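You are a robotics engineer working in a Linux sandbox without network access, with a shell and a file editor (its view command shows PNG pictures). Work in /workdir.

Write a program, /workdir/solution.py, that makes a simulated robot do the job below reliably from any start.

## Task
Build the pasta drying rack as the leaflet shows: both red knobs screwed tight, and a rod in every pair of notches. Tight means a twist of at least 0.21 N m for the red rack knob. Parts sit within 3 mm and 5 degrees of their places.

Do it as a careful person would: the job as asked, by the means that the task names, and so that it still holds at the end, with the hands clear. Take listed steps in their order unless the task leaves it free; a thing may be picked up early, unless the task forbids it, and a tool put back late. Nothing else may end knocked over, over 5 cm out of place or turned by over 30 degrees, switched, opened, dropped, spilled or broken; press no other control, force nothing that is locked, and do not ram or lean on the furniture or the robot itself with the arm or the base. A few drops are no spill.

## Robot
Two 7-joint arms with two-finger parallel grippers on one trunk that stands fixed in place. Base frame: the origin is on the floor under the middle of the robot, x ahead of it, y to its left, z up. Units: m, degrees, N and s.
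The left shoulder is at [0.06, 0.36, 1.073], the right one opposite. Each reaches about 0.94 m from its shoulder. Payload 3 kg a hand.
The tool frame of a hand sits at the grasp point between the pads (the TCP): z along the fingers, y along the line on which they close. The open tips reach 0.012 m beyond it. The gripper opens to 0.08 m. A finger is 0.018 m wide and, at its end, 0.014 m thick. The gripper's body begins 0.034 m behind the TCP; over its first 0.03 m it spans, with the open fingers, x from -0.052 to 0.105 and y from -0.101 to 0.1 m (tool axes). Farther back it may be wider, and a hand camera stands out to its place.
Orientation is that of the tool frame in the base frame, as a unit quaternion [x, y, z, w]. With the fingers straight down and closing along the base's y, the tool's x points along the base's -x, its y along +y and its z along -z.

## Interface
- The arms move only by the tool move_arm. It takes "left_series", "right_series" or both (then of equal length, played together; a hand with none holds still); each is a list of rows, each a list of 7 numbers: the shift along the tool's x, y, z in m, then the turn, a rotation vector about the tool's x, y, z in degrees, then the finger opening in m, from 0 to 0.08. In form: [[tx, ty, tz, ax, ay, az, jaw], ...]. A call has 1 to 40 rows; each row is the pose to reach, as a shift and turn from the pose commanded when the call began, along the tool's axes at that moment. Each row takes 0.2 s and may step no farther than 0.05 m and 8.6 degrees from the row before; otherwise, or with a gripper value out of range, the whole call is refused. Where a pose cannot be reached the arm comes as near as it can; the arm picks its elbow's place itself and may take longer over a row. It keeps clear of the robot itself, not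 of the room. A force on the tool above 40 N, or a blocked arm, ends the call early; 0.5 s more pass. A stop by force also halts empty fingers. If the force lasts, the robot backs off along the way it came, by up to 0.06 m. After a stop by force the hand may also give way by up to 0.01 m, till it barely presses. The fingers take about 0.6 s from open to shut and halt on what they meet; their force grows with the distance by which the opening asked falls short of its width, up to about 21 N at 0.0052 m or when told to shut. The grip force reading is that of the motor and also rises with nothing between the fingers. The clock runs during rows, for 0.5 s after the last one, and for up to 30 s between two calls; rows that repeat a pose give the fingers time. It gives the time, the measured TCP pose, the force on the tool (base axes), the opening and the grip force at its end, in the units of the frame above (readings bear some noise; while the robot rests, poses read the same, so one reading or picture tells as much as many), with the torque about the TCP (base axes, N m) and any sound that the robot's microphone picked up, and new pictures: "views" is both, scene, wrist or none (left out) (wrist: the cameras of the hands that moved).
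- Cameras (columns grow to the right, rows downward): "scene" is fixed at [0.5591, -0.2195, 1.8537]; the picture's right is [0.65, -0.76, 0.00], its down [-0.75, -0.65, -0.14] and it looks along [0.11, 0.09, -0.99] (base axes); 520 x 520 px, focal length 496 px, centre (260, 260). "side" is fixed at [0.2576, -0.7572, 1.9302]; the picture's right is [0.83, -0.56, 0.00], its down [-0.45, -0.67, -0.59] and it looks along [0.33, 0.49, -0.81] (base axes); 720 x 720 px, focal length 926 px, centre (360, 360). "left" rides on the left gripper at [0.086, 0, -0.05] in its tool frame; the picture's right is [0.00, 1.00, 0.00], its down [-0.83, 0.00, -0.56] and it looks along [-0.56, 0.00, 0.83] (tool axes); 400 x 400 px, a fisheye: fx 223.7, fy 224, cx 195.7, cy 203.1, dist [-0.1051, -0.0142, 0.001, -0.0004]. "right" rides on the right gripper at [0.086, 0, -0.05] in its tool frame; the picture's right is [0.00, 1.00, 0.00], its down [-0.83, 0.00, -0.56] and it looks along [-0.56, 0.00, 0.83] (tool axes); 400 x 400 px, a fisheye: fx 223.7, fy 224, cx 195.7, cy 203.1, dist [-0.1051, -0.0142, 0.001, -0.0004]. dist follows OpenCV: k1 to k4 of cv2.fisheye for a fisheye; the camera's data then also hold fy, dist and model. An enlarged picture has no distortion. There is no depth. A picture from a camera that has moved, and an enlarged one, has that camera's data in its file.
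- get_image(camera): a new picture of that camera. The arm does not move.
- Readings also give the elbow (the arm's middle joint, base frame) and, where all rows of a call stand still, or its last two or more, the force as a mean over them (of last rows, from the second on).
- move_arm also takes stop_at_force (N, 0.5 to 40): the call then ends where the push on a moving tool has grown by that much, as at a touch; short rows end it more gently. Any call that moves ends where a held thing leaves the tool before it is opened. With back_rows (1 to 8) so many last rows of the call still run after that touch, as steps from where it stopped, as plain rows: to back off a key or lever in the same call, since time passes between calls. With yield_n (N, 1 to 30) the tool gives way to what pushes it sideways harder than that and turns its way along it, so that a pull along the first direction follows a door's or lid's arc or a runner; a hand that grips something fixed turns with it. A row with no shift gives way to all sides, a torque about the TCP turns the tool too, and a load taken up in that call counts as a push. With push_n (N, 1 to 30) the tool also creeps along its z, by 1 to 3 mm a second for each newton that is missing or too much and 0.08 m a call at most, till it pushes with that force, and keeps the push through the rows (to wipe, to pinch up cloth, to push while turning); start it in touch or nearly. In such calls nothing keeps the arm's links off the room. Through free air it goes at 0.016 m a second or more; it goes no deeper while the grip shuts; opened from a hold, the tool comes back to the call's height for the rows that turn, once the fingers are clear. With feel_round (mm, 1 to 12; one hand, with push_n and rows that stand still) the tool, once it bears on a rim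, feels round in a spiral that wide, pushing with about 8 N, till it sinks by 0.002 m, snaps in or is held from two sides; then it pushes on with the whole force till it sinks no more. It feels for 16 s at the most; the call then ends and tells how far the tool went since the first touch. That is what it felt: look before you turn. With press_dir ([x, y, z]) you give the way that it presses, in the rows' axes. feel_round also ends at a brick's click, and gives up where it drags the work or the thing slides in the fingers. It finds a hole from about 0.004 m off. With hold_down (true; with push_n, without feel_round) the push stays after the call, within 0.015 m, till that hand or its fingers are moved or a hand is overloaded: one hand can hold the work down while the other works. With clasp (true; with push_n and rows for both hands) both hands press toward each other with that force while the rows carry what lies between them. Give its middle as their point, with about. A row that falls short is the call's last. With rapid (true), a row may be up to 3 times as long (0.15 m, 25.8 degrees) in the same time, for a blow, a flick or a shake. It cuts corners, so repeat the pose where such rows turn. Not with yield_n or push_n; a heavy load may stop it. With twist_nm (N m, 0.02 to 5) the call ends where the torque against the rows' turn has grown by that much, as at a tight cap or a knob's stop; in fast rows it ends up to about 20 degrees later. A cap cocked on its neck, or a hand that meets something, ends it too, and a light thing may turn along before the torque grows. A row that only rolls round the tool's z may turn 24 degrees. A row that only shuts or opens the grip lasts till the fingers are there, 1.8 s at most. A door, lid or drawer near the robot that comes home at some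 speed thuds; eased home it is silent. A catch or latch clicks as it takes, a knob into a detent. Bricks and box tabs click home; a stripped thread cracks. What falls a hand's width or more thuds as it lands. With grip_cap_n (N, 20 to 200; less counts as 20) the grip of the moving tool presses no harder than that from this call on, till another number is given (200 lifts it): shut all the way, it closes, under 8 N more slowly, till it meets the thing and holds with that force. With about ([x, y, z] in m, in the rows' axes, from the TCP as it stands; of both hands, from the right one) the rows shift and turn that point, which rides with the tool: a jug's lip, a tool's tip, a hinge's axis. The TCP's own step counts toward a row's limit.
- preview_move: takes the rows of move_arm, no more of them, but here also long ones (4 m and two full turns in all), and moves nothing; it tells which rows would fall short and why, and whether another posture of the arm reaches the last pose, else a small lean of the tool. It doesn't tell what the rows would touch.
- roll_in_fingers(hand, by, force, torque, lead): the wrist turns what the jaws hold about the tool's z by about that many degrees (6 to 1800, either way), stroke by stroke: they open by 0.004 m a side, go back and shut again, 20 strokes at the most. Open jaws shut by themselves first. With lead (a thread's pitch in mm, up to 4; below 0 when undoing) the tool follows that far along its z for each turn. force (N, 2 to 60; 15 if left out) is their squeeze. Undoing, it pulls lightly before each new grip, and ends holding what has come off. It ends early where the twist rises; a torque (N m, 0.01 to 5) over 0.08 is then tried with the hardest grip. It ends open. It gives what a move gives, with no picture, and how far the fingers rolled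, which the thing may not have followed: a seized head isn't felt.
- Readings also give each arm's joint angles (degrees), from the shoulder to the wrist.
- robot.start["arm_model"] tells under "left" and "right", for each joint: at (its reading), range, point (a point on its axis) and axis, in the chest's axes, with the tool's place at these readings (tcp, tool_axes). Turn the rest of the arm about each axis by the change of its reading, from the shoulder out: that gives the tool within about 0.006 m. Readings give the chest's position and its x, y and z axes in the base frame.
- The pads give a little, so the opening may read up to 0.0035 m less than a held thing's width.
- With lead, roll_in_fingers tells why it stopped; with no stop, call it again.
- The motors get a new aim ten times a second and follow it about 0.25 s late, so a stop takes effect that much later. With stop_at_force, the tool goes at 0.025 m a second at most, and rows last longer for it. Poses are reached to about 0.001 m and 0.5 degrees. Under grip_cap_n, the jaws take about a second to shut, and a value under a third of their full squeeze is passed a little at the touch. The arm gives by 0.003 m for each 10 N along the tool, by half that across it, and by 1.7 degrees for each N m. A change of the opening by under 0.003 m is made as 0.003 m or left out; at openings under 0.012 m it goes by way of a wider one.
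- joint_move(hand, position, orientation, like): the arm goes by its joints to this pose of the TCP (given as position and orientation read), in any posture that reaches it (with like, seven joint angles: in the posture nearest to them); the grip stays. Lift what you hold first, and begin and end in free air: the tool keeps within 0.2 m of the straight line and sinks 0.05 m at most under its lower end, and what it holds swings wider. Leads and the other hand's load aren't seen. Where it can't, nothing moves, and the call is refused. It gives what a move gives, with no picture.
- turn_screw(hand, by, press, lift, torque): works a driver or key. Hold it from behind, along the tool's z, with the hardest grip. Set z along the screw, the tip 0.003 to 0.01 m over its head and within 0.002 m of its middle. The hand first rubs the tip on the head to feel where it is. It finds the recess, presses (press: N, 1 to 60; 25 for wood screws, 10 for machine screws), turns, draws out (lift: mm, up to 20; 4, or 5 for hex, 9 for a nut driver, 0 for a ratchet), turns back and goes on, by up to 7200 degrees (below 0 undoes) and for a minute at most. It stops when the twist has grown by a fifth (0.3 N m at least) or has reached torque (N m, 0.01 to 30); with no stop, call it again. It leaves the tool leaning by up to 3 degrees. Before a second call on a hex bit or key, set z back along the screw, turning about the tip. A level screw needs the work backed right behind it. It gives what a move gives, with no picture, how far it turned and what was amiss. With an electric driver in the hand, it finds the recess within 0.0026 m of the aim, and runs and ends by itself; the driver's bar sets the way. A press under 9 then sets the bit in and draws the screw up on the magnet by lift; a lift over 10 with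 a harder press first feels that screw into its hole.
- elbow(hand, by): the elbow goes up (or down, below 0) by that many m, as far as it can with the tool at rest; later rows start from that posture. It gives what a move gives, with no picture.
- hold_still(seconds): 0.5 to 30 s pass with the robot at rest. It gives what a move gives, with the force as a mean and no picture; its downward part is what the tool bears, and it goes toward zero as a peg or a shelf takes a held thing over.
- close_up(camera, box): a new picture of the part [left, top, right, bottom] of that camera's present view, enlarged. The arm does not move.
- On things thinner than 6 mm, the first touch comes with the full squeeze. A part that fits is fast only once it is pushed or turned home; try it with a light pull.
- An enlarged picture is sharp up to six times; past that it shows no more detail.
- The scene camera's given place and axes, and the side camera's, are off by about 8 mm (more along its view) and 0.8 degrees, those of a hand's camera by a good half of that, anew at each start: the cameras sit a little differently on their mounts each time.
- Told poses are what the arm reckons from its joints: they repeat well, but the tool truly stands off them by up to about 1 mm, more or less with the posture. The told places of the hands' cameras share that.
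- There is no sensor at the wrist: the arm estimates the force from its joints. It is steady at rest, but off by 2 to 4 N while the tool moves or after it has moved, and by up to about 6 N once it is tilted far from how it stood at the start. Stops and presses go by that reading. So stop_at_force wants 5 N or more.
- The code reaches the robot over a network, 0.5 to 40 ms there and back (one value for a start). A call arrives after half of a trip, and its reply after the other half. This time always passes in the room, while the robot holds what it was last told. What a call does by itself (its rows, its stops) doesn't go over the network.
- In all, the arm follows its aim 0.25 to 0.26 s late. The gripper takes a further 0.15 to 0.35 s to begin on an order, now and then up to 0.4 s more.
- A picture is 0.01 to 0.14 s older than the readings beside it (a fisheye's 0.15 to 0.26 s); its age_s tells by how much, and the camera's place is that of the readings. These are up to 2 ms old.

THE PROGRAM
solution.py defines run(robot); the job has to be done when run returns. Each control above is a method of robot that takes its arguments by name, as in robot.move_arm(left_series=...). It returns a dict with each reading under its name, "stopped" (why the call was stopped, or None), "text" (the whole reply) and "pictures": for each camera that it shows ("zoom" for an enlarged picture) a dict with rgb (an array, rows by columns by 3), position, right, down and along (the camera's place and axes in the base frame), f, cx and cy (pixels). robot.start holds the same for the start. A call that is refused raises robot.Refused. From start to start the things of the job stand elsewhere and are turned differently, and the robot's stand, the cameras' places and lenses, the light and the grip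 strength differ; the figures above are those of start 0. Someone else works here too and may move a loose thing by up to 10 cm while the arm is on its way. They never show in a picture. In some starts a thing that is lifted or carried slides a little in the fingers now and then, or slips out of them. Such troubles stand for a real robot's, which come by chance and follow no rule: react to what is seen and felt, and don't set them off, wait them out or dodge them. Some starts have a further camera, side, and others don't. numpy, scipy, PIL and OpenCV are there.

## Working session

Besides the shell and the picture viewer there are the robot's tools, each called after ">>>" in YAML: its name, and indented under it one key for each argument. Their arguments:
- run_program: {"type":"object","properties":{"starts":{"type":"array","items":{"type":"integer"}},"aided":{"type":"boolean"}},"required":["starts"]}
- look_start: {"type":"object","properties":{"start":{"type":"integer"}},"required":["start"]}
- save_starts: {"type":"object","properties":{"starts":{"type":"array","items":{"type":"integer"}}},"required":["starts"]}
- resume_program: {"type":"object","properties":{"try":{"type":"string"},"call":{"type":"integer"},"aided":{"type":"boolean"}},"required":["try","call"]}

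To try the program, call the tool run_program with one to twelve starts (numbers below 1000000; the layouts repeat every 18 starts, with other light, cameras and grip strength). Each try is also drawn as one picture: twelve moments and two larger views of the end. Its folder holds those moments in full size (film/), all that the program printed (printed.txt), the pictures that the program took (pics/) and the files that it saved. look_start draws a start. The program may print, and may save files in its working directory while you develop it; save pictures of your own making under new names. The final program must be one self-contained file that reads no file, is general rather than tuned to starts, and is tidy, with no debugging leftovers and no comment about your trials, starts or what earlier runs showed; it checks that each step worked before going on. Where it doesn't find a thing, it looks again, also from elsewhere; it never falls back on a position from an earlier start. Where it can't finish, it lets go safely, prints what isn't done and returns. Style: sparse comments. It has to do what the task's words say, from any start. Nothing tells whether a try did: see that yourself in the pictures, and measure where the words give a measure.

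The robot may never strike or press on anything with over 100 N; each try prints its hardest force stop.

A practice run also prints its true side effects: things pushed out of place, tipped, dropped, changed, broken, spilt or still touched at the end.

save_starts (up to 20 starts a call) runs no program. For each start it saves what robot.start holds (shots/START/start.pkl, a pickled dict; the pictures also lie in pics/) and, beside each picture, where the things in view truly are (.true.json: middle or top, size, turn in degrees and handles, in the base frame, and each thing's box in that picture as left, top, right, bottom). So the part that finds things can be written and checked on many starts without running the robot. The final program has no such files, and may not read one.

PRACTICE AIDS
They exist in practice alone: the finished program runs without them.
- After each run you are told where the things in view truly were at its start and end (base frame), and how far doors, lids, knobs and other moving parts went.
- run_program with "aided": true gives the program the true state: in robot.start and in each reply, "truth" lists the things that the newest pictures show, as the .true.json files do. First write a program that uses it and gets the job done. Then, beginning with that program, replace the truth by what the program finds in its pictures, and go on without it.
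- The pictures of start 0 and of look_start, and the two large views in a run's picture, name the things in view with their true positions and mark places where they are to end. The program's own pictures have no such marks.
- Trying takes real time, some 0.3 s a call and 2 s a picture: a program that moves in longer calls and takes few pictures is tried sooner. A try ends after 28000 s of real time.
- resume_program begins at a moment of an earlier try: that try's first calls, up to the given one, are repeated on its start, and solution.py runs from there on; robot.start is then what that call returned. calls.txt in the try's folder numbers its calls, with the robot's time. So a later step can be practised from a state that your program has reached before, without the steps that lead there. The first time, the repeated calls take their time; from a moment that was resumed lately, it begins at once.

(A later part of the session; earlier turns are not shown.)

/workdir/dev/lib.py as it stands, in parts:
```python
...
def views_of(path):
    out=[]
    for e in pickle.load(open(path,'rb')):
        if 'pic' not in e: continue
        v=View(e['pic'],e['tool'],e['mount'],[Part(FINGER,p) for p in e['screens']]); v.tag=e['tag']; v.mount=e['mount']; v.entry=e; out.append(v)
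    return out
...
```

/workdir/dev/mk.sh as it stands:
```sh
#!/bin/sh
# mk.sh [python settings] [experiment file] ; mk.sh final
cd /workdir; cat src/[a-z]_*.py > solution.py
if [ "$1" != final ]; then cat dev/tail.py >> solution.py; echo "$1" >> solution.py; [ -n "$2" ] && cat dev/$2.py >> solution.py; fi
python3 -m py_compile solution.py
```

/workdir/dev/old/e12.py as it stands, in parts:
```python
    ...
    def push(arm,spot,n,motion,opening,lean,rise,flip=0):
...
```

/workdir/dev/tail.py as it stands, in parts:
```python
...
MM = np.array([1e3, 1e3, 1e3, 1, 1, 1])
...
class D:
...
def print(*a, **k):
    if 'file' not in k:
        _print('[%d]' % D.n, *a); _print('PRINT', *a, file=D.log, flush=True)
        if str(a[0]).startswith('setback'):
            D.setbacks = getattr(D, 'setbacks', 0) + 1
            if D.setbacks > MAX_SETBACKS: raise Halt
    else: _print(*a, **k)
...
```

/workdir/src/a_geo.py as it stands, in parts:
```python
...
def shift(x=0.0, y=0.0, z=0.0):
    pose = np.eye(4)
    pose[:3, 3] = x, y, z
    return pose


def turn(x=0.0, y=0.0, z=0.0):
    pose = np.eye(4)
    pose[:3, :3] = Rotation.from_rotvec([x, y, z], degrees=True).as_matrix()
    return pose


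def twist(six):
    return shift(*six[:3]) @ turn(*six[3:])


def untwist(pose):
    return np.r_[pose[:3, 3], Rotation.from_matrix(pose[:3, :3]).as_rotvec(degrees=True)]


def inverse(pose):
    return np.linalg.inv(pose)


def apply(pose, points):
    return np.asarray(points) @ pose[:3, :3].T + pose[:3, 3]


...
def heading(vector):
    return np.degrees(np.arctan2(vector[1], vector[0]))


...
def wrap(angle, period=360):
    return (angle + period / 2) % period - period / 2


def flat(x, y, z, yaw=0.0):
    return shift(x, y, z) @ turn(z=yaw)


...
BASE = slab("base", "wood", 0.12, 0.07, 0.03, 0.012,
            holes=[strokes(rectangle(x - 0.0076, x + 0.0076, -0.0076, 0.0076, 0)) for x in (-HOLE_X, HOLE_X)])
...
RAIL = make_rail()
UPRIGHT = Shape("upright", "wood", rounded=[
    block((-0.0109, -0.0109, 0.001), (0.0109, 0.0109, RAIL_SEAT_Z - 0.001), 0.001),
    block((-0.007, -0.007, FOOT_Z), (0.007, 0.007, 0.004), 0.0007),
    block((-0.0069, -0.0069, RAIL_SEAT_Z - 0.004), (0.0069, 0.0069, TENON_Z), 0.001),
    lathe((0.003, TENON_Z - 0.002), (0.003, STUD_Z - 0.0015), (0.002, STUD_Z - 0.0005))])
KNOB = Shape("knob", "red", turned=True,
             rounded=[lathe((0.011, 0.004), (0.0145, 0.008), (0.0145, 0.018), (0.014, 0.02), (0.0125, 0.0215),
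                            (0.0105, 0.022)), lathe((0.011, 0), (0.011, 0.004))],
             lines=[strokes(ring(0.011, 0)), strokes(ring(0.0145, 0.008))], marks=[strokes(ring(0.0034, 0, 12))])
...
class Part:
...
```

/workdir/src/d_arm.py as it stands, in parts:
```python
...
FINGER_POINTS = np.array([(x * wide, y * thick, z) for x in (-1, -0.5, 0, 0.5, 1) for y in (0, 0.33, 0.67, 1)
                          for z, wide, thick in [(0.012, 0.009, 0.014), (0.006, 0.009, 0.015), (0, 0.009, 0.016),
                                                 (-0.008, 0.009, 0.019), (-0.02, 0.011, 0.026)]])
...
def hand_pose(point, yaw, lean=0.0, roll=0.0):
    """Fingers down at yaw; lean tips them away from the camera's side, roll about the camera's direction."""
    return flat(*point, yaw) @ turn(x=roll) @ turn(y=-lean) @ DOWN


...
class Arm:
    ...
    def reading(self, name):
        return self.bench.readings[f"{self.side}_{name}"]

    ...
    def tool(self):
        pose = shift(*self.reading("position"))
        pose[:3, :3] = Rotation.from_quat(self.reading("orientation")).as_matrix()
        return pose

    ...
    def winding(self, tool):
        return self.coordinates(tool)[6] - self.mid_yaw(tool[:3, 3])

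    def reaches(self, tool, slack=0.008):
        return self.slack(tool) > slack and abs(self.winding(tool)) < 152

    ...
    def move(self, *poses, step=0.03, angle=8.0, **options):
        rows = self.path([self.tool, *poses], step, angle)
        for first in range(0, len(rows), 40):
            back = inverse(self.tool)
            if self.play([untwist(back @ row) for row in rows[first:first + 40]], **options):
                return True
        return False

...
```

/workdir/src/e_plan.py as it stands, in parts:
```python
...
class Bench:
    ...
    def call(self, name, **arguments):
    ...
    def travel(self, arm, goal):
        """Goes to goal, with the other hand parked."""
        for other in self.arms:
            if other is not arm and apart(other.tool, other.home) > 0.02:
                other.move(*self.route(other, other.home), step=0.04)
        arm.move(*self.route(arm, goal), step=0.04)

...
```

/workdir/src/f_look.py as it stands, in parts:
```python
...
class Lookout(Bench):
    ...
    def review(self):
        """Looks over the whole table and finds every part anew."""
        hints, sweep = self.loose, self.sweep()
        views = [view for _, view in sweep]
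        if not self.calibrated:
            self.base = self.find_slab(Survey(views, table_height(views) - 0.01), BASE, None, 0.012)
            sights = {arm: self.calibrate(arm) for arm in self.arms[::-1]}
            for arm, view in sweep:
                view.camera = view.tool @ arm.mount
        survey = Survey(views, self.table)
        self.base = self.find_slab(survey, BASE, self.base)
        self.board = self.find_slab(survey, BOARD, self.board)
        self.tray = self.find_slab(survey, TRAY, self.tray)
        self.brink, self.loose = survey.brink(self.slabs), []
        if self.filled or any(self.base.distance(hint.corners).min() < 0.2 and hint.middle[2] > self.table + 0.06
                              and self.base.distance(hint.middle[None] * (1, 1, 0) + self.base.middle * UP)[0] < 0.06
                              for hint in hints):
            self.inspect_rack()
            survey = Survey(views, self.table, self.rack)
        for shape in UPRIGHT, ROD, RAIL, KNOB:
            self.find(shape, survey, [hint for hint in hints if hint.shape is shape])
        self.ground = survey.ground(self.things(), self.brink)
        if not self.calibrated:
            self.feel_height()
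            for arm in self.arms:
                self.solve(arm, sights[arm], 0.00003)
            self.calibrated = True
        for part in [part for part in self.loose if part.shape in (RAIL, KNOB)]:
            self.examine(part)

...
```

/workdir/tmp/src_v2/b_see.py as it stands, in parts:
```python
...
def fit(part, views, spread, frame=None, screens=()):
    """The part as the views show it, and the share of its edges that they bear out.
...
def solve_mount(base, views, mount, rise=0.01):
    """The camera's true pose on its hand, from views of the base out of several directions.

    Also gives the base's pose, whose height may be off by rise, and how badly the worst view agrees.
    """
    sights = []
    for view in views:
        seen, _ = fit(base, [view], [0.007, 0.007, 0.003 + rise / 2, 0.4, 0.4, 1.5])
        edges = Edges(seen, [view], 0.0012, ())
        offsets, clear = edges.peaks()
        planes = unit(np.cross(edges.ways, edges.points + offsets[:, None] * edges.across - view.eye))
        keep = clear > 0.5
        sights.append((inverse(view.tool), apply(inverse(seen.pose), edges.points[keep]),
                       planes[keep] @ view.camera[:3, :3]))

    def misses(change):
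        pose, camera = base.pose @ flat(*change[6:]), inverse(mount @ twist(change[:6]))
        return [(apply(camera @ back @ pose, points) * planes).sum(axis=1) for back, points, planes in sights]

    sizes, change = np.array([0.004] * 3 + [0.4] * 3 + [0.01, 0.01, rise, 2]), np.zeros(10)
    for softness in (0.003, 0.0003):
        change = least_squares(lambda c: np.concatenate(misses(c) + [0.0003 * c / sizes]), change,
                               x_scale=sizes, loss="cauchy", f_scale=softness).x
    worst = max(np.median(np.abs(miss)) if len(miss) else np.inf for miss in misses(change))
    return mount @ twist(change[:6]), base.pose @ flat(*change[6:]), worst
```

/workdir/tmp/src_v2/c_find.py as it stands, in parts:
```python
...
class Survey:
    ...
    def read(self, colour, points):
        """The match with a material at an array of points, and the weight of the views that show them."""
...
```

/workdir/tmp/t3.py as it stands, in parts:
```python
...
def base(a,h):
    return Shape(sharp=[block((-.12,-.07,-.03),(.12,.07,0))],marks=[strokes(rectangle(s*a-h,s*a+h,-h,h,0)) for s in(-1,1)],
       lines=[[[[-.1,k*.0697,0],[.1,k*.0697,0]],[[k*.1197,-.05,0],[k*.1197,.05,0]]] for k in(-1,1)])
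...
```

```bash
cd /workdir; cut -c1-210 runs/025_start11/log.txt | grep -v "hold \|LOOK" | grep -v "FIT .* find " | head -150
```

```text
1 t1 move L 1   [0.6508 0.2171 1.0924] yaw-0.1 sl0 F [0.0, 0.0, 0.0] T [0.0, -0.01, 0.0] gap 0.08 0.1
2 t2 move R 1   [ 0.6075 -0.2051  1.0831] yaw0.1 sl0 F [-0.9, -1.6, -1.3] T [0.37, -0.2, -0.36] gap 0.08 0.0
== let_go call 2 real 1 []
== review call 2 real 1 []
3 t4 move L 8 travel<sweep<review  [0.4897 0.4504 1.0824] yaw-0.1 sl0 F [-1.0, -0.9, -3.1] T [0.12, -0.09, 0.02] gap 0.08 0.1
4 t9 move R 24 travel<sweep<review  [ 0.6899 -0.5333  1.0412] yaw156.2 sl34 F [-1.7, -0.9, 1.8] T [0.41, -0.16, -0.02] gap 0.08 0.0
7 t12 move R 5 travel<sweep<review  [ 0.6871 -0.3449  1.041 ] yaw172.7 sl34 F [-1.0, -1.8, 1.0] T [0.44, -0.21, 0.03] gap 0.08 0.1
10 t15 move R 5 travel<sweep<review  [ 0.6866 -0.1576  1.0402] yaw189.2 sl34 F [-0.7, 0.3, 0.9] T [0.13, 0.17, -0.09] gap 0.08 0.1
13 t22 move R 28 travel<sweep<review  [ 0.4919 -0.4513  1.0822] yaw0.1 sl0 F [-0.7, -0.5, -0.1] T [0.14, -0.22, -0.23] gap 0.08 0.0
14 t28 move L 30 travel<sweep<review  [0.6897 0.0346 1.0398] yaw-199.0 sl34 F [-2.2, 0.0, -0.4] T [0.0, -0.1, 0.06] gap 0.08 0.0
17 t31 move L 5 travel<sweep<review  [0.6853 0.2223 1.0394] yaw-183.8 sl34 F [0.3, -0.6, -0.4] T [0.01, 0.02, 0.16] gap 0.08 0.1
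20 t34 move L 5 travel<sweep<review  [0.6869 0.4092 1.0388] yaw-167.0 sl34 F [-0.8, -0.4, -2.3] T [0.15, -0.21, -0.06] gap 0.08 0.0
23 t36 move L 5 travel<sweep<review  [0.6922 0.5972 1.0398] yaw-150.8 sl34 F [-0.3, 0.1, -2.3] T [-0.01, 0.04, -0.05] gap 0.08 0.0
   FIT base [4, 5, 6] find_slab 0.68 mid [0.7789 0.1007 0.7527] yaw26.4 tilt0.0 moved [-1.1  0.7  5.3  0.   0.  -1.1] err [-4.1 -1.3 -2.3] true yaw 27.0 tilt 0
   FIT base [4, 5, 6] find_slab 0.53 mid [ 0.8209 -0.2283  0.7289] yaw89.0 tilt0.0 moved [  6.9  -0.3 -18.5   0.   -0.   -1. ] err [  37.9 -330.3  -26.1] true yaw 27.0 tilt 0
   FIT base [4, 5, 6] find_slab 0.53 mid [ 0.7137 -0.227   0.7277] yaw88.5 tilt0.0 moved [ -6.3   1.  -19.7   0.   -0.   -1.5] err [ -69.3 -329.   -27.3] true yaw 27.0 tilt 0
26 t45 move L 24 travel<calibrate<review  [0.4909 0.4492 1.0823] yaw0.7 sl0 F [-1.3, 0.9, -1.9] T [-0.09, -0.09, -0.08] gap 0.08 0.0
27 t52 move R 32 travel<calibrate<review  [0.7367 0.0724 1.0375] yaw212.6 sl36 F [-1.0, 1.2, 1.1] T [0.06, 0.04, -0.07] gap 0.08 0.0
30 t57 move R 16 travel<calibrate<review  [ 0.7646 -0.0331  1.0153] yaw122.5 sl0 F [-0.1, 0.0, 0.1] T [0.14, -0.02, -0.28] gap 0.08 0.1
33 t61 move R 13 travel<calibrate<review  [0.6454 0.0161 1.0083] yaw32.6 sl10 F [0.1, 0.9, -0.4] T [0.05, 0.05, -0.21] gap 0.08 0.2
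36 t66 move R 13 travel<calibrate<review  [ 0.4904 -0.4505  1.0821] yaw0.2 sl0 F [0.1, 1.4, 0.8] T [0.21, 0.0, -0.15] gap 0.08 0.1
37 t72 move L 30 travel<calibrate<review  [0.7342 0.1183 1.0378] yaw-199.6 sl36 F [-2.4, 0.5, -0.9] T [-0.04, -0.15, 0.07] gap 0.08 0.1
40 t77 move L 16 travel<calibrate<review  [0.8226 0.2128 1.0155] yaw-109.4 sl0 F [-0.1, 1.1, -0.7] T [-0.08, 0.11, -0.07] gap 0.08 0.0
43 t82 move L 13 travel<calibrate<review  [0.6356 0.1563 1.0077] yaw-19.4 sl10 F [0.5, -0.8, -2.0] T [0.1, 0.11, -0.07] gap 0.08 0.1
   FIT base [4, 5, 6] find_slab 0.79 mid [0.7826 0.1016 0.7533] yaw26.7 tilt0.0 moved [-0.2  0.1 -0.2  0.   0.  -0.1] err [-0.4 -0.4 -1.7] true yaw 27.0 tilt 0
   FIT base [4, 5, 6] find_slab 0.79 mid [0.7826 0.1017 0.7533] yaw26.7 tilt0.0 moved [-1.4 -0.3 -0.2  0.   0.  -0.8] err [-0.4 -0.3 -1.7] true yaw 27.0 tilt 0
   FIT base [4, 5, 6] find_slab 0.63 mid [ 0.7982 -0.2299  0.7535] yaw89.5 tilt0.0 moved [-17.8  -5.9   0.1  -0.    0.   -0.5] err [  15.2 -331.9   -1.5] true yaw 27.0 tilt 0
   FIT base [4, 5, 6] find_slab 0.62 mid [ 0.717  -0.2212  0.7535] yaw89.3 tilt0.0 moved [-3.   0.8 -0.  -0.   0.  -0.7] err [ -66.  -323.2   -1.5] true yaw 27.0 tilt 0
   FIT parts board [4, 5, 6] find_slab 0.87 mid [0.7691 0.4291 0.7507] yaw-0.2 tilt0.0 moved [ 1.1 -0.9  0.3 -0.   0.  -0.2] err [-0.9 -0.9 -1.3] true yaw -90.0 tilt 0
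   FIT parts board [4, 5, 6] find_slab 0.43 mid [ 0.7683 -0.2305  0.7507] yaw89.3 tilt0.0 moved [-1.7 -6.5  0.2 -0.  -0.  -0.7] err [  -1.7 -660.5   -1.3] true yaw -90.0 tilt 0
   FIT parts board [4, 5, 6] find_slab 0.38 mid [ 0.7415 -0.5504  0.7505] yaw112.9 tilt0.0 moved [ 3.5 -6.4 -0.   0.   0.   2.9] err [ -28.5 -980.4   -1.5] true yaw -90.0 tilt 0
   FIT rod board [4, 5, 6] find_slab 0.88 mid [ 0.7668 -0.2252  0.741 ] yaw-0.7 tilt0.0 moved [ 0.8 -1.2  0.5  0.  -0.  -0.7] 
   FIT rod board [4, 5, 6] find_slab 0.48 mid [0.7841 0.4048 0.7406] yaw-0.6 tilt0.0 moved [ 2.1 -7.2  0.1  0.   0.  -0.6] 
   FIT rod board [4, 5, 6] find_slab 0.40 mid [0.7606 0.1483 0.7406] yaw27.5 tilt0.0 moved [-1.4 12.3  0.1 -0.  -0.  -5. ] 
46 t99 move L 7 travel<feel_height<review  [0.7691 0.1286 0.8018] yaw-45.0 sl0 F [-0.9, 0.5, 0.8] T [-0.1, 0.0, -0.08] gap 0.0116 0.1
47 t99 move L 1 feel_height<review  [0.7697 0.1292 0.7872] yaw-44.9 sl0 F [-2.6, 0.4, -1.6] T [0.01, -0.19, 0.01] gap 0.0116 0.0
48 t101 move L 8 feel_height<review {'stop_at_force': 6} [0.769  0.1287 0.782 ] yaw-44.9 sl0 F [-2.2, 0.6, -0.9] T [0.01, -0.12, -0.07] gap 0.0116 0.0
   >> stopped in row 6 (left hand): the force on the tool changed by as much as was asked; the commanded pose now lies on the row's line, as far along as the tool got
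   STOPPED: stopped in row 6 (left hand): the force on the tool changed by as much as was asked; the commanded pose now lies on the row's line, as far along as the tool got
49 t102 move L 2 feel_height<review  [0.7689 0.1284 0.8196] yaw-44.9 sl0 F [-0.4, 0.7, -2.4] T [-0.19, 0.09, -0.1] gap 0.0116 0.0
50 t106 move L 15 travel<view_of<examine<review  [0.7627 0.4483 0.9513] yaw-30.1 sl17 F [-0.4, 0.2, -2.3] T [-0.06, 0.14, -0.06] gap 0.08 0.0
   FIT rail [13] examine 0.87 mid [0.7696 0.4411 0.7633] yaw-0.0 tilt4.4 moved [ 0.5  0.  -2.1 -4.4  0.2  0.1] err [-0.4 -0.9 -1.7] true yaw -90.0 tilt 0
   FIT rail [13] examine 0.63 mid [0.7685 0.445  0.7647] yaw-0.1 tilt84.8 moved [-0.7  3.9 -4.5 -5.2  1.5  0. ] err [-1.5  3.  -0.3] true yaw -90.0 tilt 0
   FIT rail [13] examine 0.53 mid [0.7693 0.445  0.7647] yaw0.0 tilt95.2 moved [ 0.1  3.9 -4.5 -5.2  0.4  0.2] err [-0.7  3.  -0.3] true yaw -90.0 tilt 0
   FIT rail [13] examine 0.75 mid [0.7697 0.4411 0.7639] yaw-0.1 tilt174.7 moved [ 0.5  0.  -1.5 -5.2  0.7  0.1] err [-0.3 -0.9 -1.1] true yaw -90.0 tilt 0
   FIT rail [13] examine 0.86 mid [0.7696 0.4411 0.7634] yaw-0.0 tilt4.3 moved [ 0.4 -0.  -2.6 -4.3  0.2  0.1] err [-0.4 -0.9 -1.6] true yaw -90.0 tilt 0
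53 t109 move L 2 travel<view_of<examine<review  [0.7623 0.5055 0.9493] yaw-30.2 sl17 F [-1.6, -1.5, -1.6] T [0.2, -0.02, -0.21] gap 0.08 0.0
   FIT rail [14] examine 0.76 mid [0.7696 0.4999 0.7637] yaw0.0 tilt1.7 moved [ 0.4  0.8 -1.7 -1.6  0.5  0.2] err [-0.4 -0.1 -1.3] true yaw -90.0 tilt 0
   FIT rail [14] examine 0.62 mid [0.7711 0.5044 0.7678] yaw-0.1 tilt85.0 moved [ 1.9  5.3 -1.4 -5.   0.3  0. ] err [1.1 4.4 2.8] true yaw -90.0 tilt 0
   FIT rail [14] examine 0.53 mid [0.7708 0.5043 0.7675] yaw0.1 tilt94.5 moved [ 1.6  5.3 -1.7 -4.5 -0.1  0.2] err [0.8 4.3 2.5] true yaw -90.0 tilt 0
   FIT rail [14] examine 0.69 mid [0.7697 0.5    0.7642] yaw-0.4 tilt175.7 moved [ 0.4  0.9 -1.2 -4.2  0.8 -0.2] err [-0.3 -0.  -0.8] true yaw -90.0 tilt 0
   FIT rail [14] examine 0.76 mid [0.7696 0.4999 0.7638] yaw0.0 tilt1.6 moved [ 0.4  0.8 -1.9 -1.9  0.5  0.2] err [-0.4 -0.1 -1.2] true yaw -90.0 tilt 0
56 t112 move L 4 travel<view_of<examine<review  [0.6746 0.3971 0.9242] yaw-30.0 sl0 F [0.1, 1.1, -0.7] T [-0.17, 0.1, 0.04] gap 0.08 0.0
   FIT knob [15] examine 0.91 mid [0.7181 0.3696 0.767 ] yaw0.5 tilt0.3 moved [ 0.1 -0.2 -0.4  0.2 -0.2  0.5] err [-1.9 -0.4 -0. ] true yaw -90.0 tilt 0
   FIT knob [15] examine 0.55 mid [0.7192 0.3688 0.7676] yaw-0.2 tilt175.6 moved [ 1.3 -1.   0.2 -1.3 -4.2 -0.3] err [-0.8 -1.2  0.6] true yaw -90.0 tilt 0
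   FIT knob [15] examine 0.49 mid [0.7168 0.3707 0.7704] yaw-17.2 tilt88.3 moved [-1.2  0.9 -0.5 -0.4 -1.6 -8.7] err [-3.2  0.7  3.4] true yaw -90.0 tilt 0
   FIT knob [15] examine 0.50 mid [0.7158 0.3703 0.7706] yaw-138.2 tilt91.5 moved [-2.1  0.5 -0.3 -0.9  1.2  9.3] err [-4.2  0.3  3.6] true yaw -90.0 tilt 0
   FIT knob [15] examine 0.51 mid [0.7162 0.3702 0.7706] yaw87.1 tilt89.8 moved [-1.8  0.4 -0.3  0.2 -0.   5.3] err [-3.8  0.2  3.6] true yaw -90.0 tilt 0
   FIT knob [15] examine 0.46 mid [0.7163 0.3696 0.7707] yaw96.1 tilt89.2 moved [-1.7 -0.2 -0.2  0.8  0.1  2.6] err [-3.7 -0.4  3.7] true yaw -90.0 tilt 0
   FIT knob [15] examine 0.60 mid [0.7171 0.3702 0.7706] yaw-47.2 tilt90.5 moved [-0.8  0.4 -0.3 -0.4 -0.3  7.2] err [-2.9  0.2  3.6] true yaw -90.0 tilt 0
   FIT knob [15] examine 0.53 mid [0.7167 0.37   0.7707] yaw-17.3 tilt90.3 moved [-1.2  0.2 -0.2 -0.1 -0.3  4.4] err [-3.3  0.   3.7] true yaw -90.0 tilt 0
   FIT knob [15] examine 0.51 mid [0.7169 0.37   0.7707] yaw44.9 tilt90.1 moved [-1.   0.2 -0.2  0.1 -0.1 -4. ] err [-3.1 -0.   3.7] true yaw -90.0 tilt 0
   FIT knob [15] examine 0.51 mid [0.7171 0.3712 0.7708] yaw-147.5 tilt88.3 moved [-0.8  1.4 -0.1 -0.9  1.4 -0. ] err [-2.9  1.2  3.8] true yaw -90.0 tilt 0
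   FIT knob [15] examine 0.52 mid [0.718  0.3726 0.7706] yaw-128.2 tilt89.4 moved [ 0.   2.8 -0.3 -0.5  0.4  2.8] err [-2.   2.6  3.6] true yaw -90.0 tilt 0
   FIT knob [15] examine 0.51 mid [0.7162 0.3713 0.7707] yaw75.0 tilt92.7 moved [-1.7  1.5 -0.2  2.7 -0.5 -9.8] err [-3.8  1.3  3.7] true yaw -90.0 tilt 0
   FIT knob [15] examine 0.51 mid [0.7166 0.3702 0.7705] yaw-38.8 tilt89.7 moved [-1.3  0.4 -0.4 -0.2 -0.2  9.5] err [-3.4  0.2  3.5] true yaw -90.0 tilt 0
   FIT knob [15] examine 0.55 mid [0.7164 0.3701 0.7704] yaw-22.1 tilt89.5 moved [-1.5  0.3 -0.5 -0.2 -0.5  3.5] err [-3.6  0.1  3.4] true yaw -90.0 tilt 0
   FIT knob [15] examine 0.92 mid [0.7178 0.3698 0.7675] yaw-0.4 tilt0.3 moved [-0.9  0.5 -0.7  0.1 -0.4 -0.4] err [-2.2 -0.2  0.5] true yaw -90.0 tilt 0
59 t115 move L 2 travel<view_of<examine<review  [0.6263 0.3882 0.866 ] yaw-29.9 sl0 F [-1.1, -0.6, -0.2] T [0.08, 0.05, -0.1] gap 0.08 0.0
   FIT knob [16] examine 0.90 mid [0.6351 0.3799 0.7669] yaw0.2 tilt1.0 moved [ 0.1 -0.1 -0.5 -0.2 -1.   0.2] err [-1.9 -0.1 -0.1] true yaw 78.0 tilt 0
   FIT knob [16] examine 0.55 mid [0.6363 0.3792 0.7676] yaw0.3 tilt176.3 moved [ 1.3 -0.9  0.2 -2.  -3.1  0.3] err [-0.7 -0.8  0.6] true yaw 78.0 tilt 0
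   FIT knob [16] examine 0.51 mid [0.6336 0.3801 0.7707] yaw7.8 tilt88.9 moved [-1.5  0.1 -0.2  0.1 -1.1  1.7] err [-3.4  0.1  3.7] true yaw 78.0 tilt 0
   FIT knob [16] examine 0.50 mid [0.632  0.3781 0.7709] yaw55.8 tilt88.8 moved [-3.1 -2.   0.   0.8 -0.8 19.5] err [-5.  -1.9  3.9] true yaw 78.0 tilt 0
   FIT knob [16] examine 0.48 mid [0.6332 0.3785 0.7709] yaw150.2 tilt90.0 moved [-1.9 -1.6 -0.   0.1  0.2 -0.8] err [-3.8 -1.5  3.9] true yaw 78.0 tilt 0
   FIT knob [16] examine 0.46 mid [0.6337 0.3799 0.7707] yaw93.6 tilt89.4 moved [-1.4 -0.1 -0.2  0.6  0.   1.2] err [-3.3 -0.1  3.7] true yaw 78.0 tilt 0
   FIT knob [16] examine 0.56 mid [0.634  0.3806 0.7706] yaw135.0 tilt89.2 moved [-1.1  0.6 -0.3  0.6  0.5  5.7] err [-3.   0.6  3.6] true yaw 78.0 tilt 0
   FIT knob [16] examine 0.60 mid [0.634  0.3807 0.7705] yaw-21.9 tilt90.2 moved [-1.1  0.6 -0.4 -0.1 -0.2 -3.1] err [-3.   0.7  3.5] true yaw 78.0 tilt 0
   FIT knob [16] examine 0.56 mid [0.6339 0.3803 0.7707] yaw167.5 tilt89.7 moved [-1.1  0.2 -0.2  0.1  0.3 -4.1] err [-3.1  0.3  3.7] true yaw 78.0 tilt 0
   FIT knob [16] examine 0.43 mid [0.6361 0.3819 0.7711] yaw29.6 tilt90.1 moved [ 1.1  1.9  0.2  0.  -0.1  0.8] err [-0.9  1.9  4.1] true yaw 78.0 tilt 0
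   FIT knob [16] examine 0.48 mid [0.6342 0.3824 0.7706] yaw-118.1 tilt88.9 moved [-0.9  2.4 -0.3 -1.   0.5 -0. ] err [-2.8  2.4  3.6] true yaw 78.0 tilt 0
   FIT knob [16] examine 0.50 mid [0.6335 0.3814 0.7706] yaw77.8 tilt93.1 moved [-1.6  1.4 -0.3  3.1 -0.4 -8.5] err [-3.5  1.4  3.6] true yaw 78.0 tilt 0
   FIT knob [16] examine 0.50 mid [0.6326 0.3802 0.7705] yaw-100.2 tilt89.8 moved [-2.4  0.2 -0.5 -0.2  0.   2.4] err [-4.4  0.2  3.5] true yaw 78.0 tilt 0
   FIT knob [16] examine 0.42 mid [0.6345 0.3803 0.7709] yaw140.4 tilt92.1 moved [-0.5  0.2 -0.   1.3  1.7 -6. ] err [-2.5  0.3  3.9] true yaw 78.0 tilt 0
   FIT knob [16] examine 0.91 mid [0.6349 0.38   0.7673] yaw-0.4 tilt1.4 moved [-1.4  0.8 -1.1 -0.4 -1.4 -0.4] err [-2.1  0.   0.3] true yaw 78.0 tilt 0
   table 0.7383
   THING base [0.7834 0.103  0.7533] yaw26.6 tilt0.0
   THING parts board [0.7691 0.4291 0.7524] yaw-0.2 tilt0.0
   THING rod board [ 0.7668 -0.2252  0.7426] yaw-0.7 tilt0.0
   THING upright [0.7842 0.3699 0.8443] yaw0.5 tilt0.4
   THING upright [0.8537 0.37   0.843 ] yaw-0.9 tilt0.3
   THING rod [ 0.692  -0.2243  0.7604] yaw89.4 tilt89.8
   THING rod [ 0.7232 -0.2245  0.7606] yaw89.5 tilt90.1
   THING rod [ 0.6631 -0.2242  0.761 ] yaw89.4 tilt89.8
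   THING rod [ 0.7533 -0.2249  0.7606] yaw89.4 tilt90.1
   THING rod [ 0.8421 -0.2262  0.7605] yaw89.5 tilt90.1
   THING rod [ 0.7832 -0.2253  0.761 ] yaw89.4 tilt90.2
   THING rod [ 0.8736 -0.2257  0.7599] yaw89.3 tilt90.3
   THING rod [ 0.8131 -0.226   0.761 ] yaw89.4 tilt89.9
   THING rail [0.7696 0.4411 0.7633] yaw-0.0 tilt4.4
   THING rail [0.7696 0.4999 0.7637] yaw0.0 tilt1.7
   THING knob [0.7178 0.3698 0.7675] yaw-0.4 tilt0.3
   THING knob [0.6349 0.38   0.7673] yaw-0.4 tilt1.4
== advance call 61 real 102 []
== push_base call 61 real 102 []
62 t121 move L 14 travel<push_base  [0.816  0.0393 0.8151] yaw-63.2 sl20 F [-1.9, -0.3, -0.1] T [0.07, -0.24, 0.0] gap 0.08 0.0
63 t124 move L 11 push_base {'stop_at_force': 10} [0.8234 0.0245 0.7664] yaw-63.2 sl20 F [-1.4, 0.6, -0.8] T [-0.11, -0.12, 0.02] gap 0.08 0.0
64 t126 move L 13 push_base {'stop_at_force': 20} [0.8073 0.0375 0.7732] yaw-64.8 sl20 F [-1.6, -1.2, -0.2] T [0.19, -0.13, 0.01] gap 0.08 0.1
   >> stopped in row 7 (left hand): the force on the tool changed by as much as was asked; the commanded pose now lies on the row's line, as far along as the tool got
   STOPPED: stopped in row 7 (left hand): the force on the tool changed by as much as was asked; the commanded pose now lies on the row's line, as far along as the tool got
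65 t127 move L 5 push_base  [0.8002 0.0508 0.8287] yaw-64.8 sl20 F [-1.8, 1.2, -2.1] T [-0.18, -0.15, 0.07] gap 0.08 0.1
== SETBACK in push_base the base does not slide
== SETBACK in advance the base does not slide
PRINT setback: the base does not slide
```

```bash
cd /workdir; cat dev/old/e12.py | cut -c1-220; cut -c1-230 runs/020_start*/printed.txt | tail -40; grep -B4 -A2 "passed its limit" runs/019_start14/printed.txt | cut -c1-230
```

```text
def main(b, robot):
    L,R=b.left,b.right
    b.verbose=False
    for a in (L,R):
        p=a.tool[:3,3]; a.move(hand_pose((min(p[0],.6),p[1],1.07),0))
    L.move(hand_pose((.5,.45,1.07),0))
    def now():
        for cam in ('scene','side'):
            t=true_parts(b.truth('base',cam))
            if t: return t['base'][0].pose
    base=true_parts(robot.start['truth'])['base'][0].pose
    base=flat(*base[:3,3],(heading(base[:3,0])+90)%180-90)
    def push(arm,spot,n,motion,opening,lean,rise,flip=0):
        nonlocal base
        P=apply(base,(*spot,0)); N=base[:3,:3]@[*n,0]
        T=hand_pose((0,0,0),heading(N)+flip,lean)
        f=apply(T,FINGER_POINTS); low=f[:,2].min()
        z=.745-low; inside=f[f[:,2]+z<.772]
        T=shift(*(P-N*(inside@N).max())[:2],z)@T
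        print('slack %.3f'%arm.slack(T),'lean',lean,'rise',rise)
        arm.grip(opening); arm.move(shift(0,0,.2)@T,shift(*-.008*N[:2],.04)@T,shift(*-.008*N)@T)
        ways=[shift(z=rise*(i+1)/len(motion))@base@m@inverse(base)@T for i,m in enumerate(motion)]
        arm.move(T); F=[]
        for w in ways:
            st=arm.move(w,step=.005,angle=1.5,stop_at_force=20); F.append((*np.round(base[:3,:3].T@arm.reading('contact_force')).astype(int).tolist(),round((arm.tool[2,3]-z)*1e3)))
            if st: break
        print('  ',F)
        arm.move(shift(*-.006*(base@motion[-1])[:3,:3]@[*n,0])@arm.tool); arm.move(shift(z=.2)@arm.tool); 
        arm.move(hand_pose((.5,arm.sign*.4,1.05),0))
        new=now(); 
        if (new[:3,0]@(base@motion[-1])[:3,0])<0: new=new@turn(z=180)
        print('   wanted',(untwist(motion[-1])*MM)[[0,1,5]].round(),'got',(untwist(inverse(base)@new)*MM)[[0,1,5]].round(),'now',new[:2,3],heading(new[:3,0])); base=new
    arc=lambda cx,cy,a:[shift(cx,cy)@turn(z=t)@shift(-cx,-cy) for t in np.linspace(0,a,6)[1:]]
    line=lambda x,y:[shift(x*t,y*t) for t in np.linspace(0,1,6)[1:]]
    push(R,(-.055,-.07),(0,1),arc(.2,0,-15),.08,0,0)
    push(L,(-.055,.07),(0,-1),arc(.2,0,15),.08,0,.008)
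    push(R,(-.03,-.07),(0,1),line(-.02,.05),.08,0,.004)
    push(L,(-.03,.07),(0,-1),line(-.025,-.05),.08,-15,.008)
    push(R,(-.03,-.07),(0,1),line(-.025,.05),.08,15,.008)
slack 0.098 lean 0 rise 0
   [(-1, -6, 3, 1), (-1, -4, -1, 0), (-1, -2, -1, 0), (-2, -3, 1, 0), (-3, -5, 2, 0)]
   wanted [  7.  52. -15.] got [ 11.  50. -15.] now [0.813 0.011] -38.00000000000003
slack -0.001 lean 0 rise 0.008
SETBACK left hand: out of reach
slack 0.12529041046810174 3.8717897694940717
SETBACK right hand: stopped in row 8 (right hand): the force on the tool passed its limit at 40 N (the readings are from after the stop); the commanded pose is now the measured one
```

```bash
cd /workdir; python - <<'E'
p='src/b_see.py'; s=open(p).read()
old=s[s.index("    def misses(change):"):]
new='''    def placed(change):
        return mount @ twist(change[:6] * ([0.004] * 3 + [0.4] * 3)), base.pose @ flat(*change[6:] * (0.01, 0.01, rise, 2))

    def misses(change):
        camera, pose = placed(change)
        return [(apply(inverse(camera) @ back @ pose, points) * planes).sum(axis=1) for back, points, planes in sights]

    change = np.zeros(10)
    for softness in (0.003, 0.0003):
        change = least_squares(lambda c: np.concatenate([np.arctan(miss / softness) for miss in misses(change=c)] + [c]),
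                               change).x
    worst = max(np.median(np.abs(miss)) if len(miss) else np.inf for miss in misses(change))
    return *placed(change), worst

'''
s=s.replace(old,new).replace("misses(change=c)","misses(c)")
open(p,'w').write(s)
p='src/f_look.py'; s=open(p).read()
s=s.replace("sights[arm], 0.00003)","sights[arm], 0)")
open(p,'w').write(s)
E
cat > tmp/t12.py <<'E'
exec(open('/workdir/dev/lib.py').read())
V=views_of('/workdir/runs/025_start11/log.pkl'); st=pickle.load(open('/workdir/shots/11/start.pkl','rb'))
import types
b=types.SimpleNamespace(robot=types.SimpleNamespace(start=st),readings=st)
B=Part(BASE,flat(.783,.102,.77,27))
for side,vs in (('right',V[7:10]),('left',V[10:13])):
    m0=vs[0].mount
    for rise in (.01,0):
        m,p,w=solve_mount(B,vs,m0,rise); print(side,rise,untwist(inverse(m0)@m)*[1e3,1e3,1e3,1,1,1],p[:3,3],heading(p[:3,0]),w)
    if side=='left':
        for i,c in ((15,(.72,.37,.767)),(16,(.637,.38,.767))):
            V[i].camera=V[i].tool@m; k,bk=fit(Part(KNOB,shift(c[0],c[1],.756)),[V[i]],(.002,.002,.0002,.2,.2,1)); print(k.middle-c,bk)
        for i,c in ((13,(.77,.442,.765)),(14,(.77,.5,.765))):
            V[i].camera=V[i].tool@m; k,bk=fit(Part(RAIL,shift(c[0],c[1],.756)),[V[i]],(.003,.003,.003,6,1.5,2)); print(k.middle-c,k.tilt,bk)
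E
python tmp/t12.py
cat > dev/push.py <<'E'
def main(job):
    def truth():
        t=[t for t in job.call('get_image',camera='scene')['truth'] if 'rack base' in t['name']][0]
        return flat(*t['centre'],t['yaw'])@shift(z=.015)
    job.table=.74; job.base=Part(BASE,truth()); arm=job.left; arm.opening=.08
    for side,yaw,lean,roll,rise,up in [(-1,0,-20,0,.006,.002),(1,0,0,0,.006,0),(-1,0,-20,0,.006,0),(1,180,-20,0,.006,0),(-1,0,-30,0,.006,0),(1,0,0,8,.005,0),(-1,180,12,0,.006,0),(1,0,-20,0,.014,0),(-1,180,20,0,.014,0),(1,0,-12,0,.006,.004)]:
        B=job.base.pose
        spot=flat(-.05,side*.07,0,-90*side)
        hand = hand_pose((0, 0, 0), yaw, lean, roll)
        fingers = apply(hand, FINGER_POINTS + (0, 0.04, 0))
        fingers = np.vstack([fingers, apply(hand, (FINGER_POINTS + (0, 0.04, 0)) * (1, -1, 1))])
        z = BASE.low[2] + rise - fingers[:, 2].min()
        hand = spot @ shift(-fingers[fingers[:, 2] + z < 0.003, 0].max(), 0, z) @ hand
        T0=B@shift(*-.007*spot[:3,0])@hand
        if not arm.reaches(T0): print('no reach',side,yaw,lean,arm.winding(T0)); continue
        job.travel(arm,T0@shift(z=-.05)); a=arm.move(T0,step=.005,stop_at_force=10)
        step=shift(.25,0)@turn(z=side*7)@shift(-.25,0)
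        T1=shift(z=up)@B@step@hand
        st=arm.move(T1,step=.005,angle=2,stop_at_force=20)
        F=arm.reading('contact_force'); dz=(arm.tool[2,3]-T0[2,3])*1e3; why=D.reply['stopped']
        arm.move(shift(*-.006*(B@spot)[:3,0])@arm.tool,shift(z=.08)@arm.tool)
        new=truth(); print(side,yaw,lean,roll,rise,up,'stop',a,why and why[8:18]+why[45:70],F,'dz %.1f'%dz,'want',(untwist(step)*MM)[[0,1,5]].round(),'got',(untwist(inverse(B)@new)*MM)[[0,1,5]].round())
        job.base=Part(BASE,new)
E
sh dev/mk.sh "RESUME='/workdir/runs/025_start11/states/61.pkl'" push
```

```text
right 0.01 [-6.5716  1.3061 -4.1768  0.0434 -0.0033  0.1909] [0.7833 0.103  0.7686] 26.62701292867875 0.00013912236896069987
right 0 [-7.6179  1.7549 -5.3281  0.0293  0.165   0.1084] [0.7829 0.1027 0.77  ] 26.73650912999064 0.00022129990529137777
left 0.01 [-2.0152  1.7812 -0.8432  0.7741  0.0845 -0.2225] [0.7829 0.1015 0.7683] 26.629263932304074 0.00020411220442877534
left 0 [-1.9402  1.8518 -2.4282  0.6977  0.052  -0.4418] [0.7823 0.1018 0.77  ] 26.83926086989921 0.0002176651034150462
[-0.0016 -0.0005  0.    ] 0.93345493
[-0.0015  0.0001  0.    ] 0.899367
[-0.0003 -0.0008 -0.0003] 4.210604360154635 0.86244214
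[-0.0004 -0.0001  0.0001] 1.7499211780812713 0.7424009
```

>>> resume_program:
  try: "025_start11"
  call: 61
  aided: true

```text
start 11: the program ran to its end; ended at 138 s after 15 calls; force stops 0; side effects: dryer base is still touched; picture: runs/026_start11/film.png
truly, at the start (base frame, m): pasta rack base middle [0.783, 0.102, 0.755], turned 27.0 degrees; pasta rack upright middle [0.855, 0.37, 0.843], turned -90.0 degrees; notched rail middle [0.77, 0.5, 0.765], turned -90.0 degrees; pasta rack upright middle [0.785, 0.37, 0.843], turned -90.0 degrees; notched rail middle [0.77, 0.442, 0.765], turned -90.0 degrees; drying rod middle [0.663, -0.224, 0.76], turned 179.0 degrees; drying rod middle [0.692, -0.225, 0.76], turned -1.0 degrees; drying rod middle [0.723, -0.225, 0.76], turned 179.0 degrees; drying rod middle [0.753, -0.225, 0.76], turned 179.0 degrees; drying rod middle [0.783, -0.226, 0.76], turned 179.0 degrees; drying rod middle [0.813, -0.226, 0.76], turned 179.0 degrees; drying rod middle [0.842, -0.226, 0.76], turned -1.0 degrees; drying rod middle [0.873, -0.227, 0.76], turned 179.0 degrees; red rack knob middle [0.72, 0.37, 0.767], turned -90.0 degrees; red rack knob middle [0.637, 0.38, 0.767], turned 78.0 degrees; rod board middle [0.767, -0.225, 0.752], turned -91.0 degrees
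truly, at the end (base frame, m): pasta rack base middle [0.826, 0.051, 0.755], turned 44.0 degrees; pasta rack upright middle [0.855, 0.37, 0.843], turned -90.0 degrees; notched rail middle [0.77, 0.5, 0.765], turned -90.0 degrees; pasta rack upright middle [0.785, 0.37, 0.843], turned -90.0 degrees; notched rail middle [0.77, 0.442, 0.765], turned -90.0 degrees; drying rod middle [0.663, -0.224, 0.76], turned 179.0 degrees; drying rod middle [0.692, -0.225, 0.76], turned -1.0 degrees; drying rod middle [0.723, -0.225, 0.76], turned 179.0 degrees; drying rod middle [0.753, -0.225, 0.76], turned 179.0 degrees; drying rod middle [0.783, -0.226, 0.76], turned 179.0 degrees; drying rod middle [0.813, -0.226, 0.76], turned 179.0 degrees; drying rod middle [0.842, -0.226, 0.76], turned -1.0 degrees; drying rod middle [0.873, -0.227, 0.76], turned 179.0 degrees; red rack knob middle [0.72, 0.37, 0.767], turned -90.0 degrees; red rack knob middle [0.637, 0.38, 0.767], turned 78.0 degrees; rod board middle [0.767, -0.225, 0.752], turned -91.0 degrees
[63] no reach -1 0 -20 -171.41988881493876
[68] 1 0 0 0 0.006 0 stop False None [-3.4, 3.5, 1.6] dz 0.8 want [  2. -30.   7.] got [  6. -31.   7.]
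[68] no reach -1 0 -20 -163.8667153608252
[68] no reach 1 180 -20 -170.9875901977823
[68] no reach -1 0 -30 -163.59551223737708
[73] 1 0 0 8 0.005 0 stop False None [-1.0, 4.1, -1.2] dz 0.7 want [  2. -30.   7.] got [  3. -29.   8.]
[73] no reach -1 180 12 24.29109161941642
Traceback (most recent call last):
  File "solution.py", line 2015, in run
    if main: main(job)
             ~~~~^^^^^
  File "solution.py", line 2051, in main
    st=arm.move(T1,step=.005,angle=2,stop_at_force=20)
  File "solution.py", line 781, in move
    if self.play([untwist(back @ row) for row in rows[first:first + 40]], **options):
       ~~~~~~~~~^^^^^^^^^^^^^^^^^^^^^^^^^^^^^^^^^^^^^^^^^^^^^^^^^^^^^^^^^^^^^^^^^^^^
  File "solution.py", line 774, in play
    raise Setback(f"{self.side} hand: {reply['stopped'] or 'out of reach'}")
<run_path>.Setback: left hand: out of reach
calls 76 views 0 real 94
```

```bash
cd /workdir; python - <<'E'
p='dev/push.py'; s=open(p).read()
s=s.replace("for side,yaw,lean,roll,rise,up in [","for yaw,lean,roll,rise,up in [(0,-20,0,.006,.002),(0,-20,0,.006,0),(0,-30,0,.006,0),(0,-20,0,.014,0),(180,12,0,.006,0),(180,-20,0,.006,0),(0,-12,0,.006,.004),(0,20,0,.006,0),(180,20,0,.014,0)]:\n      for side in (1,-1): #")
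a=s.index("        if not arm.reaches(T0)"); b=s.index("        job.travel")
s=s[:a]+"""        arms=[a for a in job.arms if a.reaches(T0,.035)]
        if not arms: print('no reach',side,yaw,lean); continue
        arm=arms[0]; arm.opening=.08
"""+s[b:]
s=s.replace("step=shift(.25,0)@turn(z=side*7)@shift(-.25,0)","step=shift(-.008)@shift(.25,0)@turn(z=side*6)@shift(-.25,0)").replace("print(side,yaw,lean,roll","print(arm.side[0],side,yaw,lean,roll")
s=s.replace("        B=job.base.pose\n","        B=job.base.pose\n        if abs(heading(B[:3,0])-27)>7 and side*(heading(B[:3,0])-27)>0: continue\n")
open(p,'w').write(s)
E
sh dev/mk.sh "RESUME='/workdir/runs/025_start11/states/61.pkl'" push
```

```text
(no output)
```

>>> resume_program:
  try: "025_start11"
  call: 61
  aided: true

```text
start 11: the program ran to its end; ended at 132 s after 12 calls; force stops 0; side effects: none; picture: runs/027_start11/film.png
truly, at the start (base frame, m): pasta rack base middle [0.783, 0.102, 0.755], turned 27.0 degrees; pasta rack upright middle [0.855, 0.37, 0.843], turned -90.0 degrees; notched rail middle [0.77, 0.5, 0.765], turned -90.0 degrees; pasta rack upright middle [0.785, 0.37, 0.843], turned -90.0 degrees; notched rail middle [0.77, 0.442, 0.765], turned -90.0 degrees; drying rod middle [0.663, -0.224, 0.76], turned 179.0 degrees; drying rod middle [0.692, -0.225, 0.76], turned -1.0 degrees; drying rod middle [0.723, -0.225, 0.76], turned 179.0 degrees; drying rod middle [0.753, -0.225, 0.76], turned 179.0 degrees; drying rod middle [0.783, -0.226, 0.76], turned 179.0 degrees; drying rod middle [0.813, -0.226, 0.76], turned 179.0 degrees; drying rod middle [0.842, -0.226, 0.76], turned -1.0 degrees; drying rod middle [0.873, -0.227, 0.76], turned 179.0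 degrees; red rack knob middle [0.72, 0.37, 0.767], turned -90.0 degrees; red rack knob middle [0.637, 0.38, 0.767], turned 78.0 degrees; rod board middle [0.767, -0.225, 0.752], turned -91.0 degrees
truly, at the end (base frame, m): pasta rack base middle [0.794, 0.086, 0.755], turned 34.0 degrees; pasta rack upright middle [0.855, 0.37, 0.843], turned -90.0 degrees; notched rail middle [0.77, 0.5, 0.765], turned -90.0 degrees; pasta rack upright middle [0.785, 0.37, 0.843], turned -90.0 degrees; notched rail middle [0.77, 0.442, 0.765], turned -90.0 degrees; drying rod middle [0.663, -0.224, 0.76], turned 179.0 degrees; drying rod middle [0.692, -0.225, 0.76], turned -1.0 degrees; drying rod middle [0.723, -0.225, 0.76], turned 179.0 degrees; drying rod middle [0.753, -0.225, 0.76], turned 179.0 degrees; drying rod middle [0.783, -0.226, 0.76], turned 179.0 degrees; drying rod middle [0.813, -0.226, 0.76], turned 179.0 degrees; drying rod middle [0.842, -0.226, 0.76], turned -1.0 degrees; drying rod middle [0.873, -0.227, 0.76], turned 179.0 degrees; red rack knob middle [0.72, 0.37, 0.767], turned -90.0 degrees; red rack knob middle [0.637, 0.38, 0.767], turned 78.0 degrees; pasta rack parts board middle [0.77, 0.43, 0.752], turned -90.0 degrees
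[68] l 1 0 -20 0 0.006 0.002 stop False in row 7 (e tool changed by as much [-0.3, 0.3, -1.4] dz 5.2 want [ -7. -26.   6.] got [  1. -12.   4.]
[68] no reach -1 0 -20
[73] l 1 0 -20 0 0.006 0 stop False in row 5 (e tool changed by as much [-0.6, 0.3, -2.4] dz 3.7 want [ -7. -26.   6.] got [ 1. -8.  3.]
[73] no reach -1 0 -20
[73] no reach -1 0 -30
[73] no reach -1 0 -20
[73] no reach -1 180 12
[73] no reach -1 180 -20
[73] no reach -1 0 -12
[73] no reach -1 0 20
[73] no reach -1 180 20
calls 73 views 0 real 16
```

```bash
cd /workdir; cat > dev/push.py <<'E'
def main(job):
    def truth():
        t=[t for t in job.call('get_image',camera='scene')['truth'] if 'rack base' in t['name']][0]
        return flat(*t['centre'],wrap(t['yaw'],180))@shift(z=.015)
    job.table=.74; job.base=Part(BASE,truth()); home=job.base.pose
    job.loose=[Part(UPRIGHT,shift(*t['centre'])@shift(z=-.08)) for t in job.robot.start['truth'] if 'upright' in t['name']]
    for lean,rise,up,step,op in [(-20,.004,.012,.005,.08),(-20,.004,.006,.005,.08),(-20,.004,.002,.002,.08),(-20,.004,.006,.002,.08),(-10,.004,.002,.005,.08),(-30,.004,.012,.005,.08),(-30,.004,.012,.002,.08),(20,.006,0,.005,.08),(-20,.02,0,.005,.08),(-20,.004,.002,.005,.06)]:
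        B=job.base.pose; side=1 if (inverse(home)@B)[1,3]>-.015 else -1
        spot=flat(-.01,side*.07,0,-90*side)
        hand = hand_pose((0, 0, 0), 0, lean)
        fingers = apply(hand, FINGER_POINTS + (0, 0.04, 0))
        z = BASE.low[2] + rise - fingers[:, 2].min()
        hand = spot @ shift(-fingers[fingers[:, 2] + z < 0.003, 0].max(), 0, z) @ hand
        T0=B@shift(*-.007*spot[:3,0])@hand
        arms=[a for a in job.arms if a.reaches(T0,.02)]
        if not arms: print('no reach',side,lean); continue
        arm=arms[0]; arm.opening=op
        job.travel(arm,T0@shift(z=-.05)); a=arm.move(T0,step=.005,stop_at_force=10)
        m=shift(0,-.035*side)
        st=arm.move(B@hand,shift(z=up)@B@m@hand,step=step,angle=2,stop_at_force=20)
        F=arm.reading('contact_force'); dz=(arm.tool[2,3]-T0[2,3])*1e3; why=D.reply['stopped']
        arm.move(shift(*-.006*(B@spot)[:3,0])@arm.tool,shift(z=.08)@arm.tool)
        new=truth(); print(arm.side[0],side,lean,rise,up,step,op,'stop',a,why and why[8:18]+why[55:70],F,'dz %.1f'%dz,'got',(untwist(inverse(B)@new)*MM)[[0,1,5]].round())
        job.base=Part(BASE,new)
E
sh dev/mk.sh "" push
```

```text
(no output)
```

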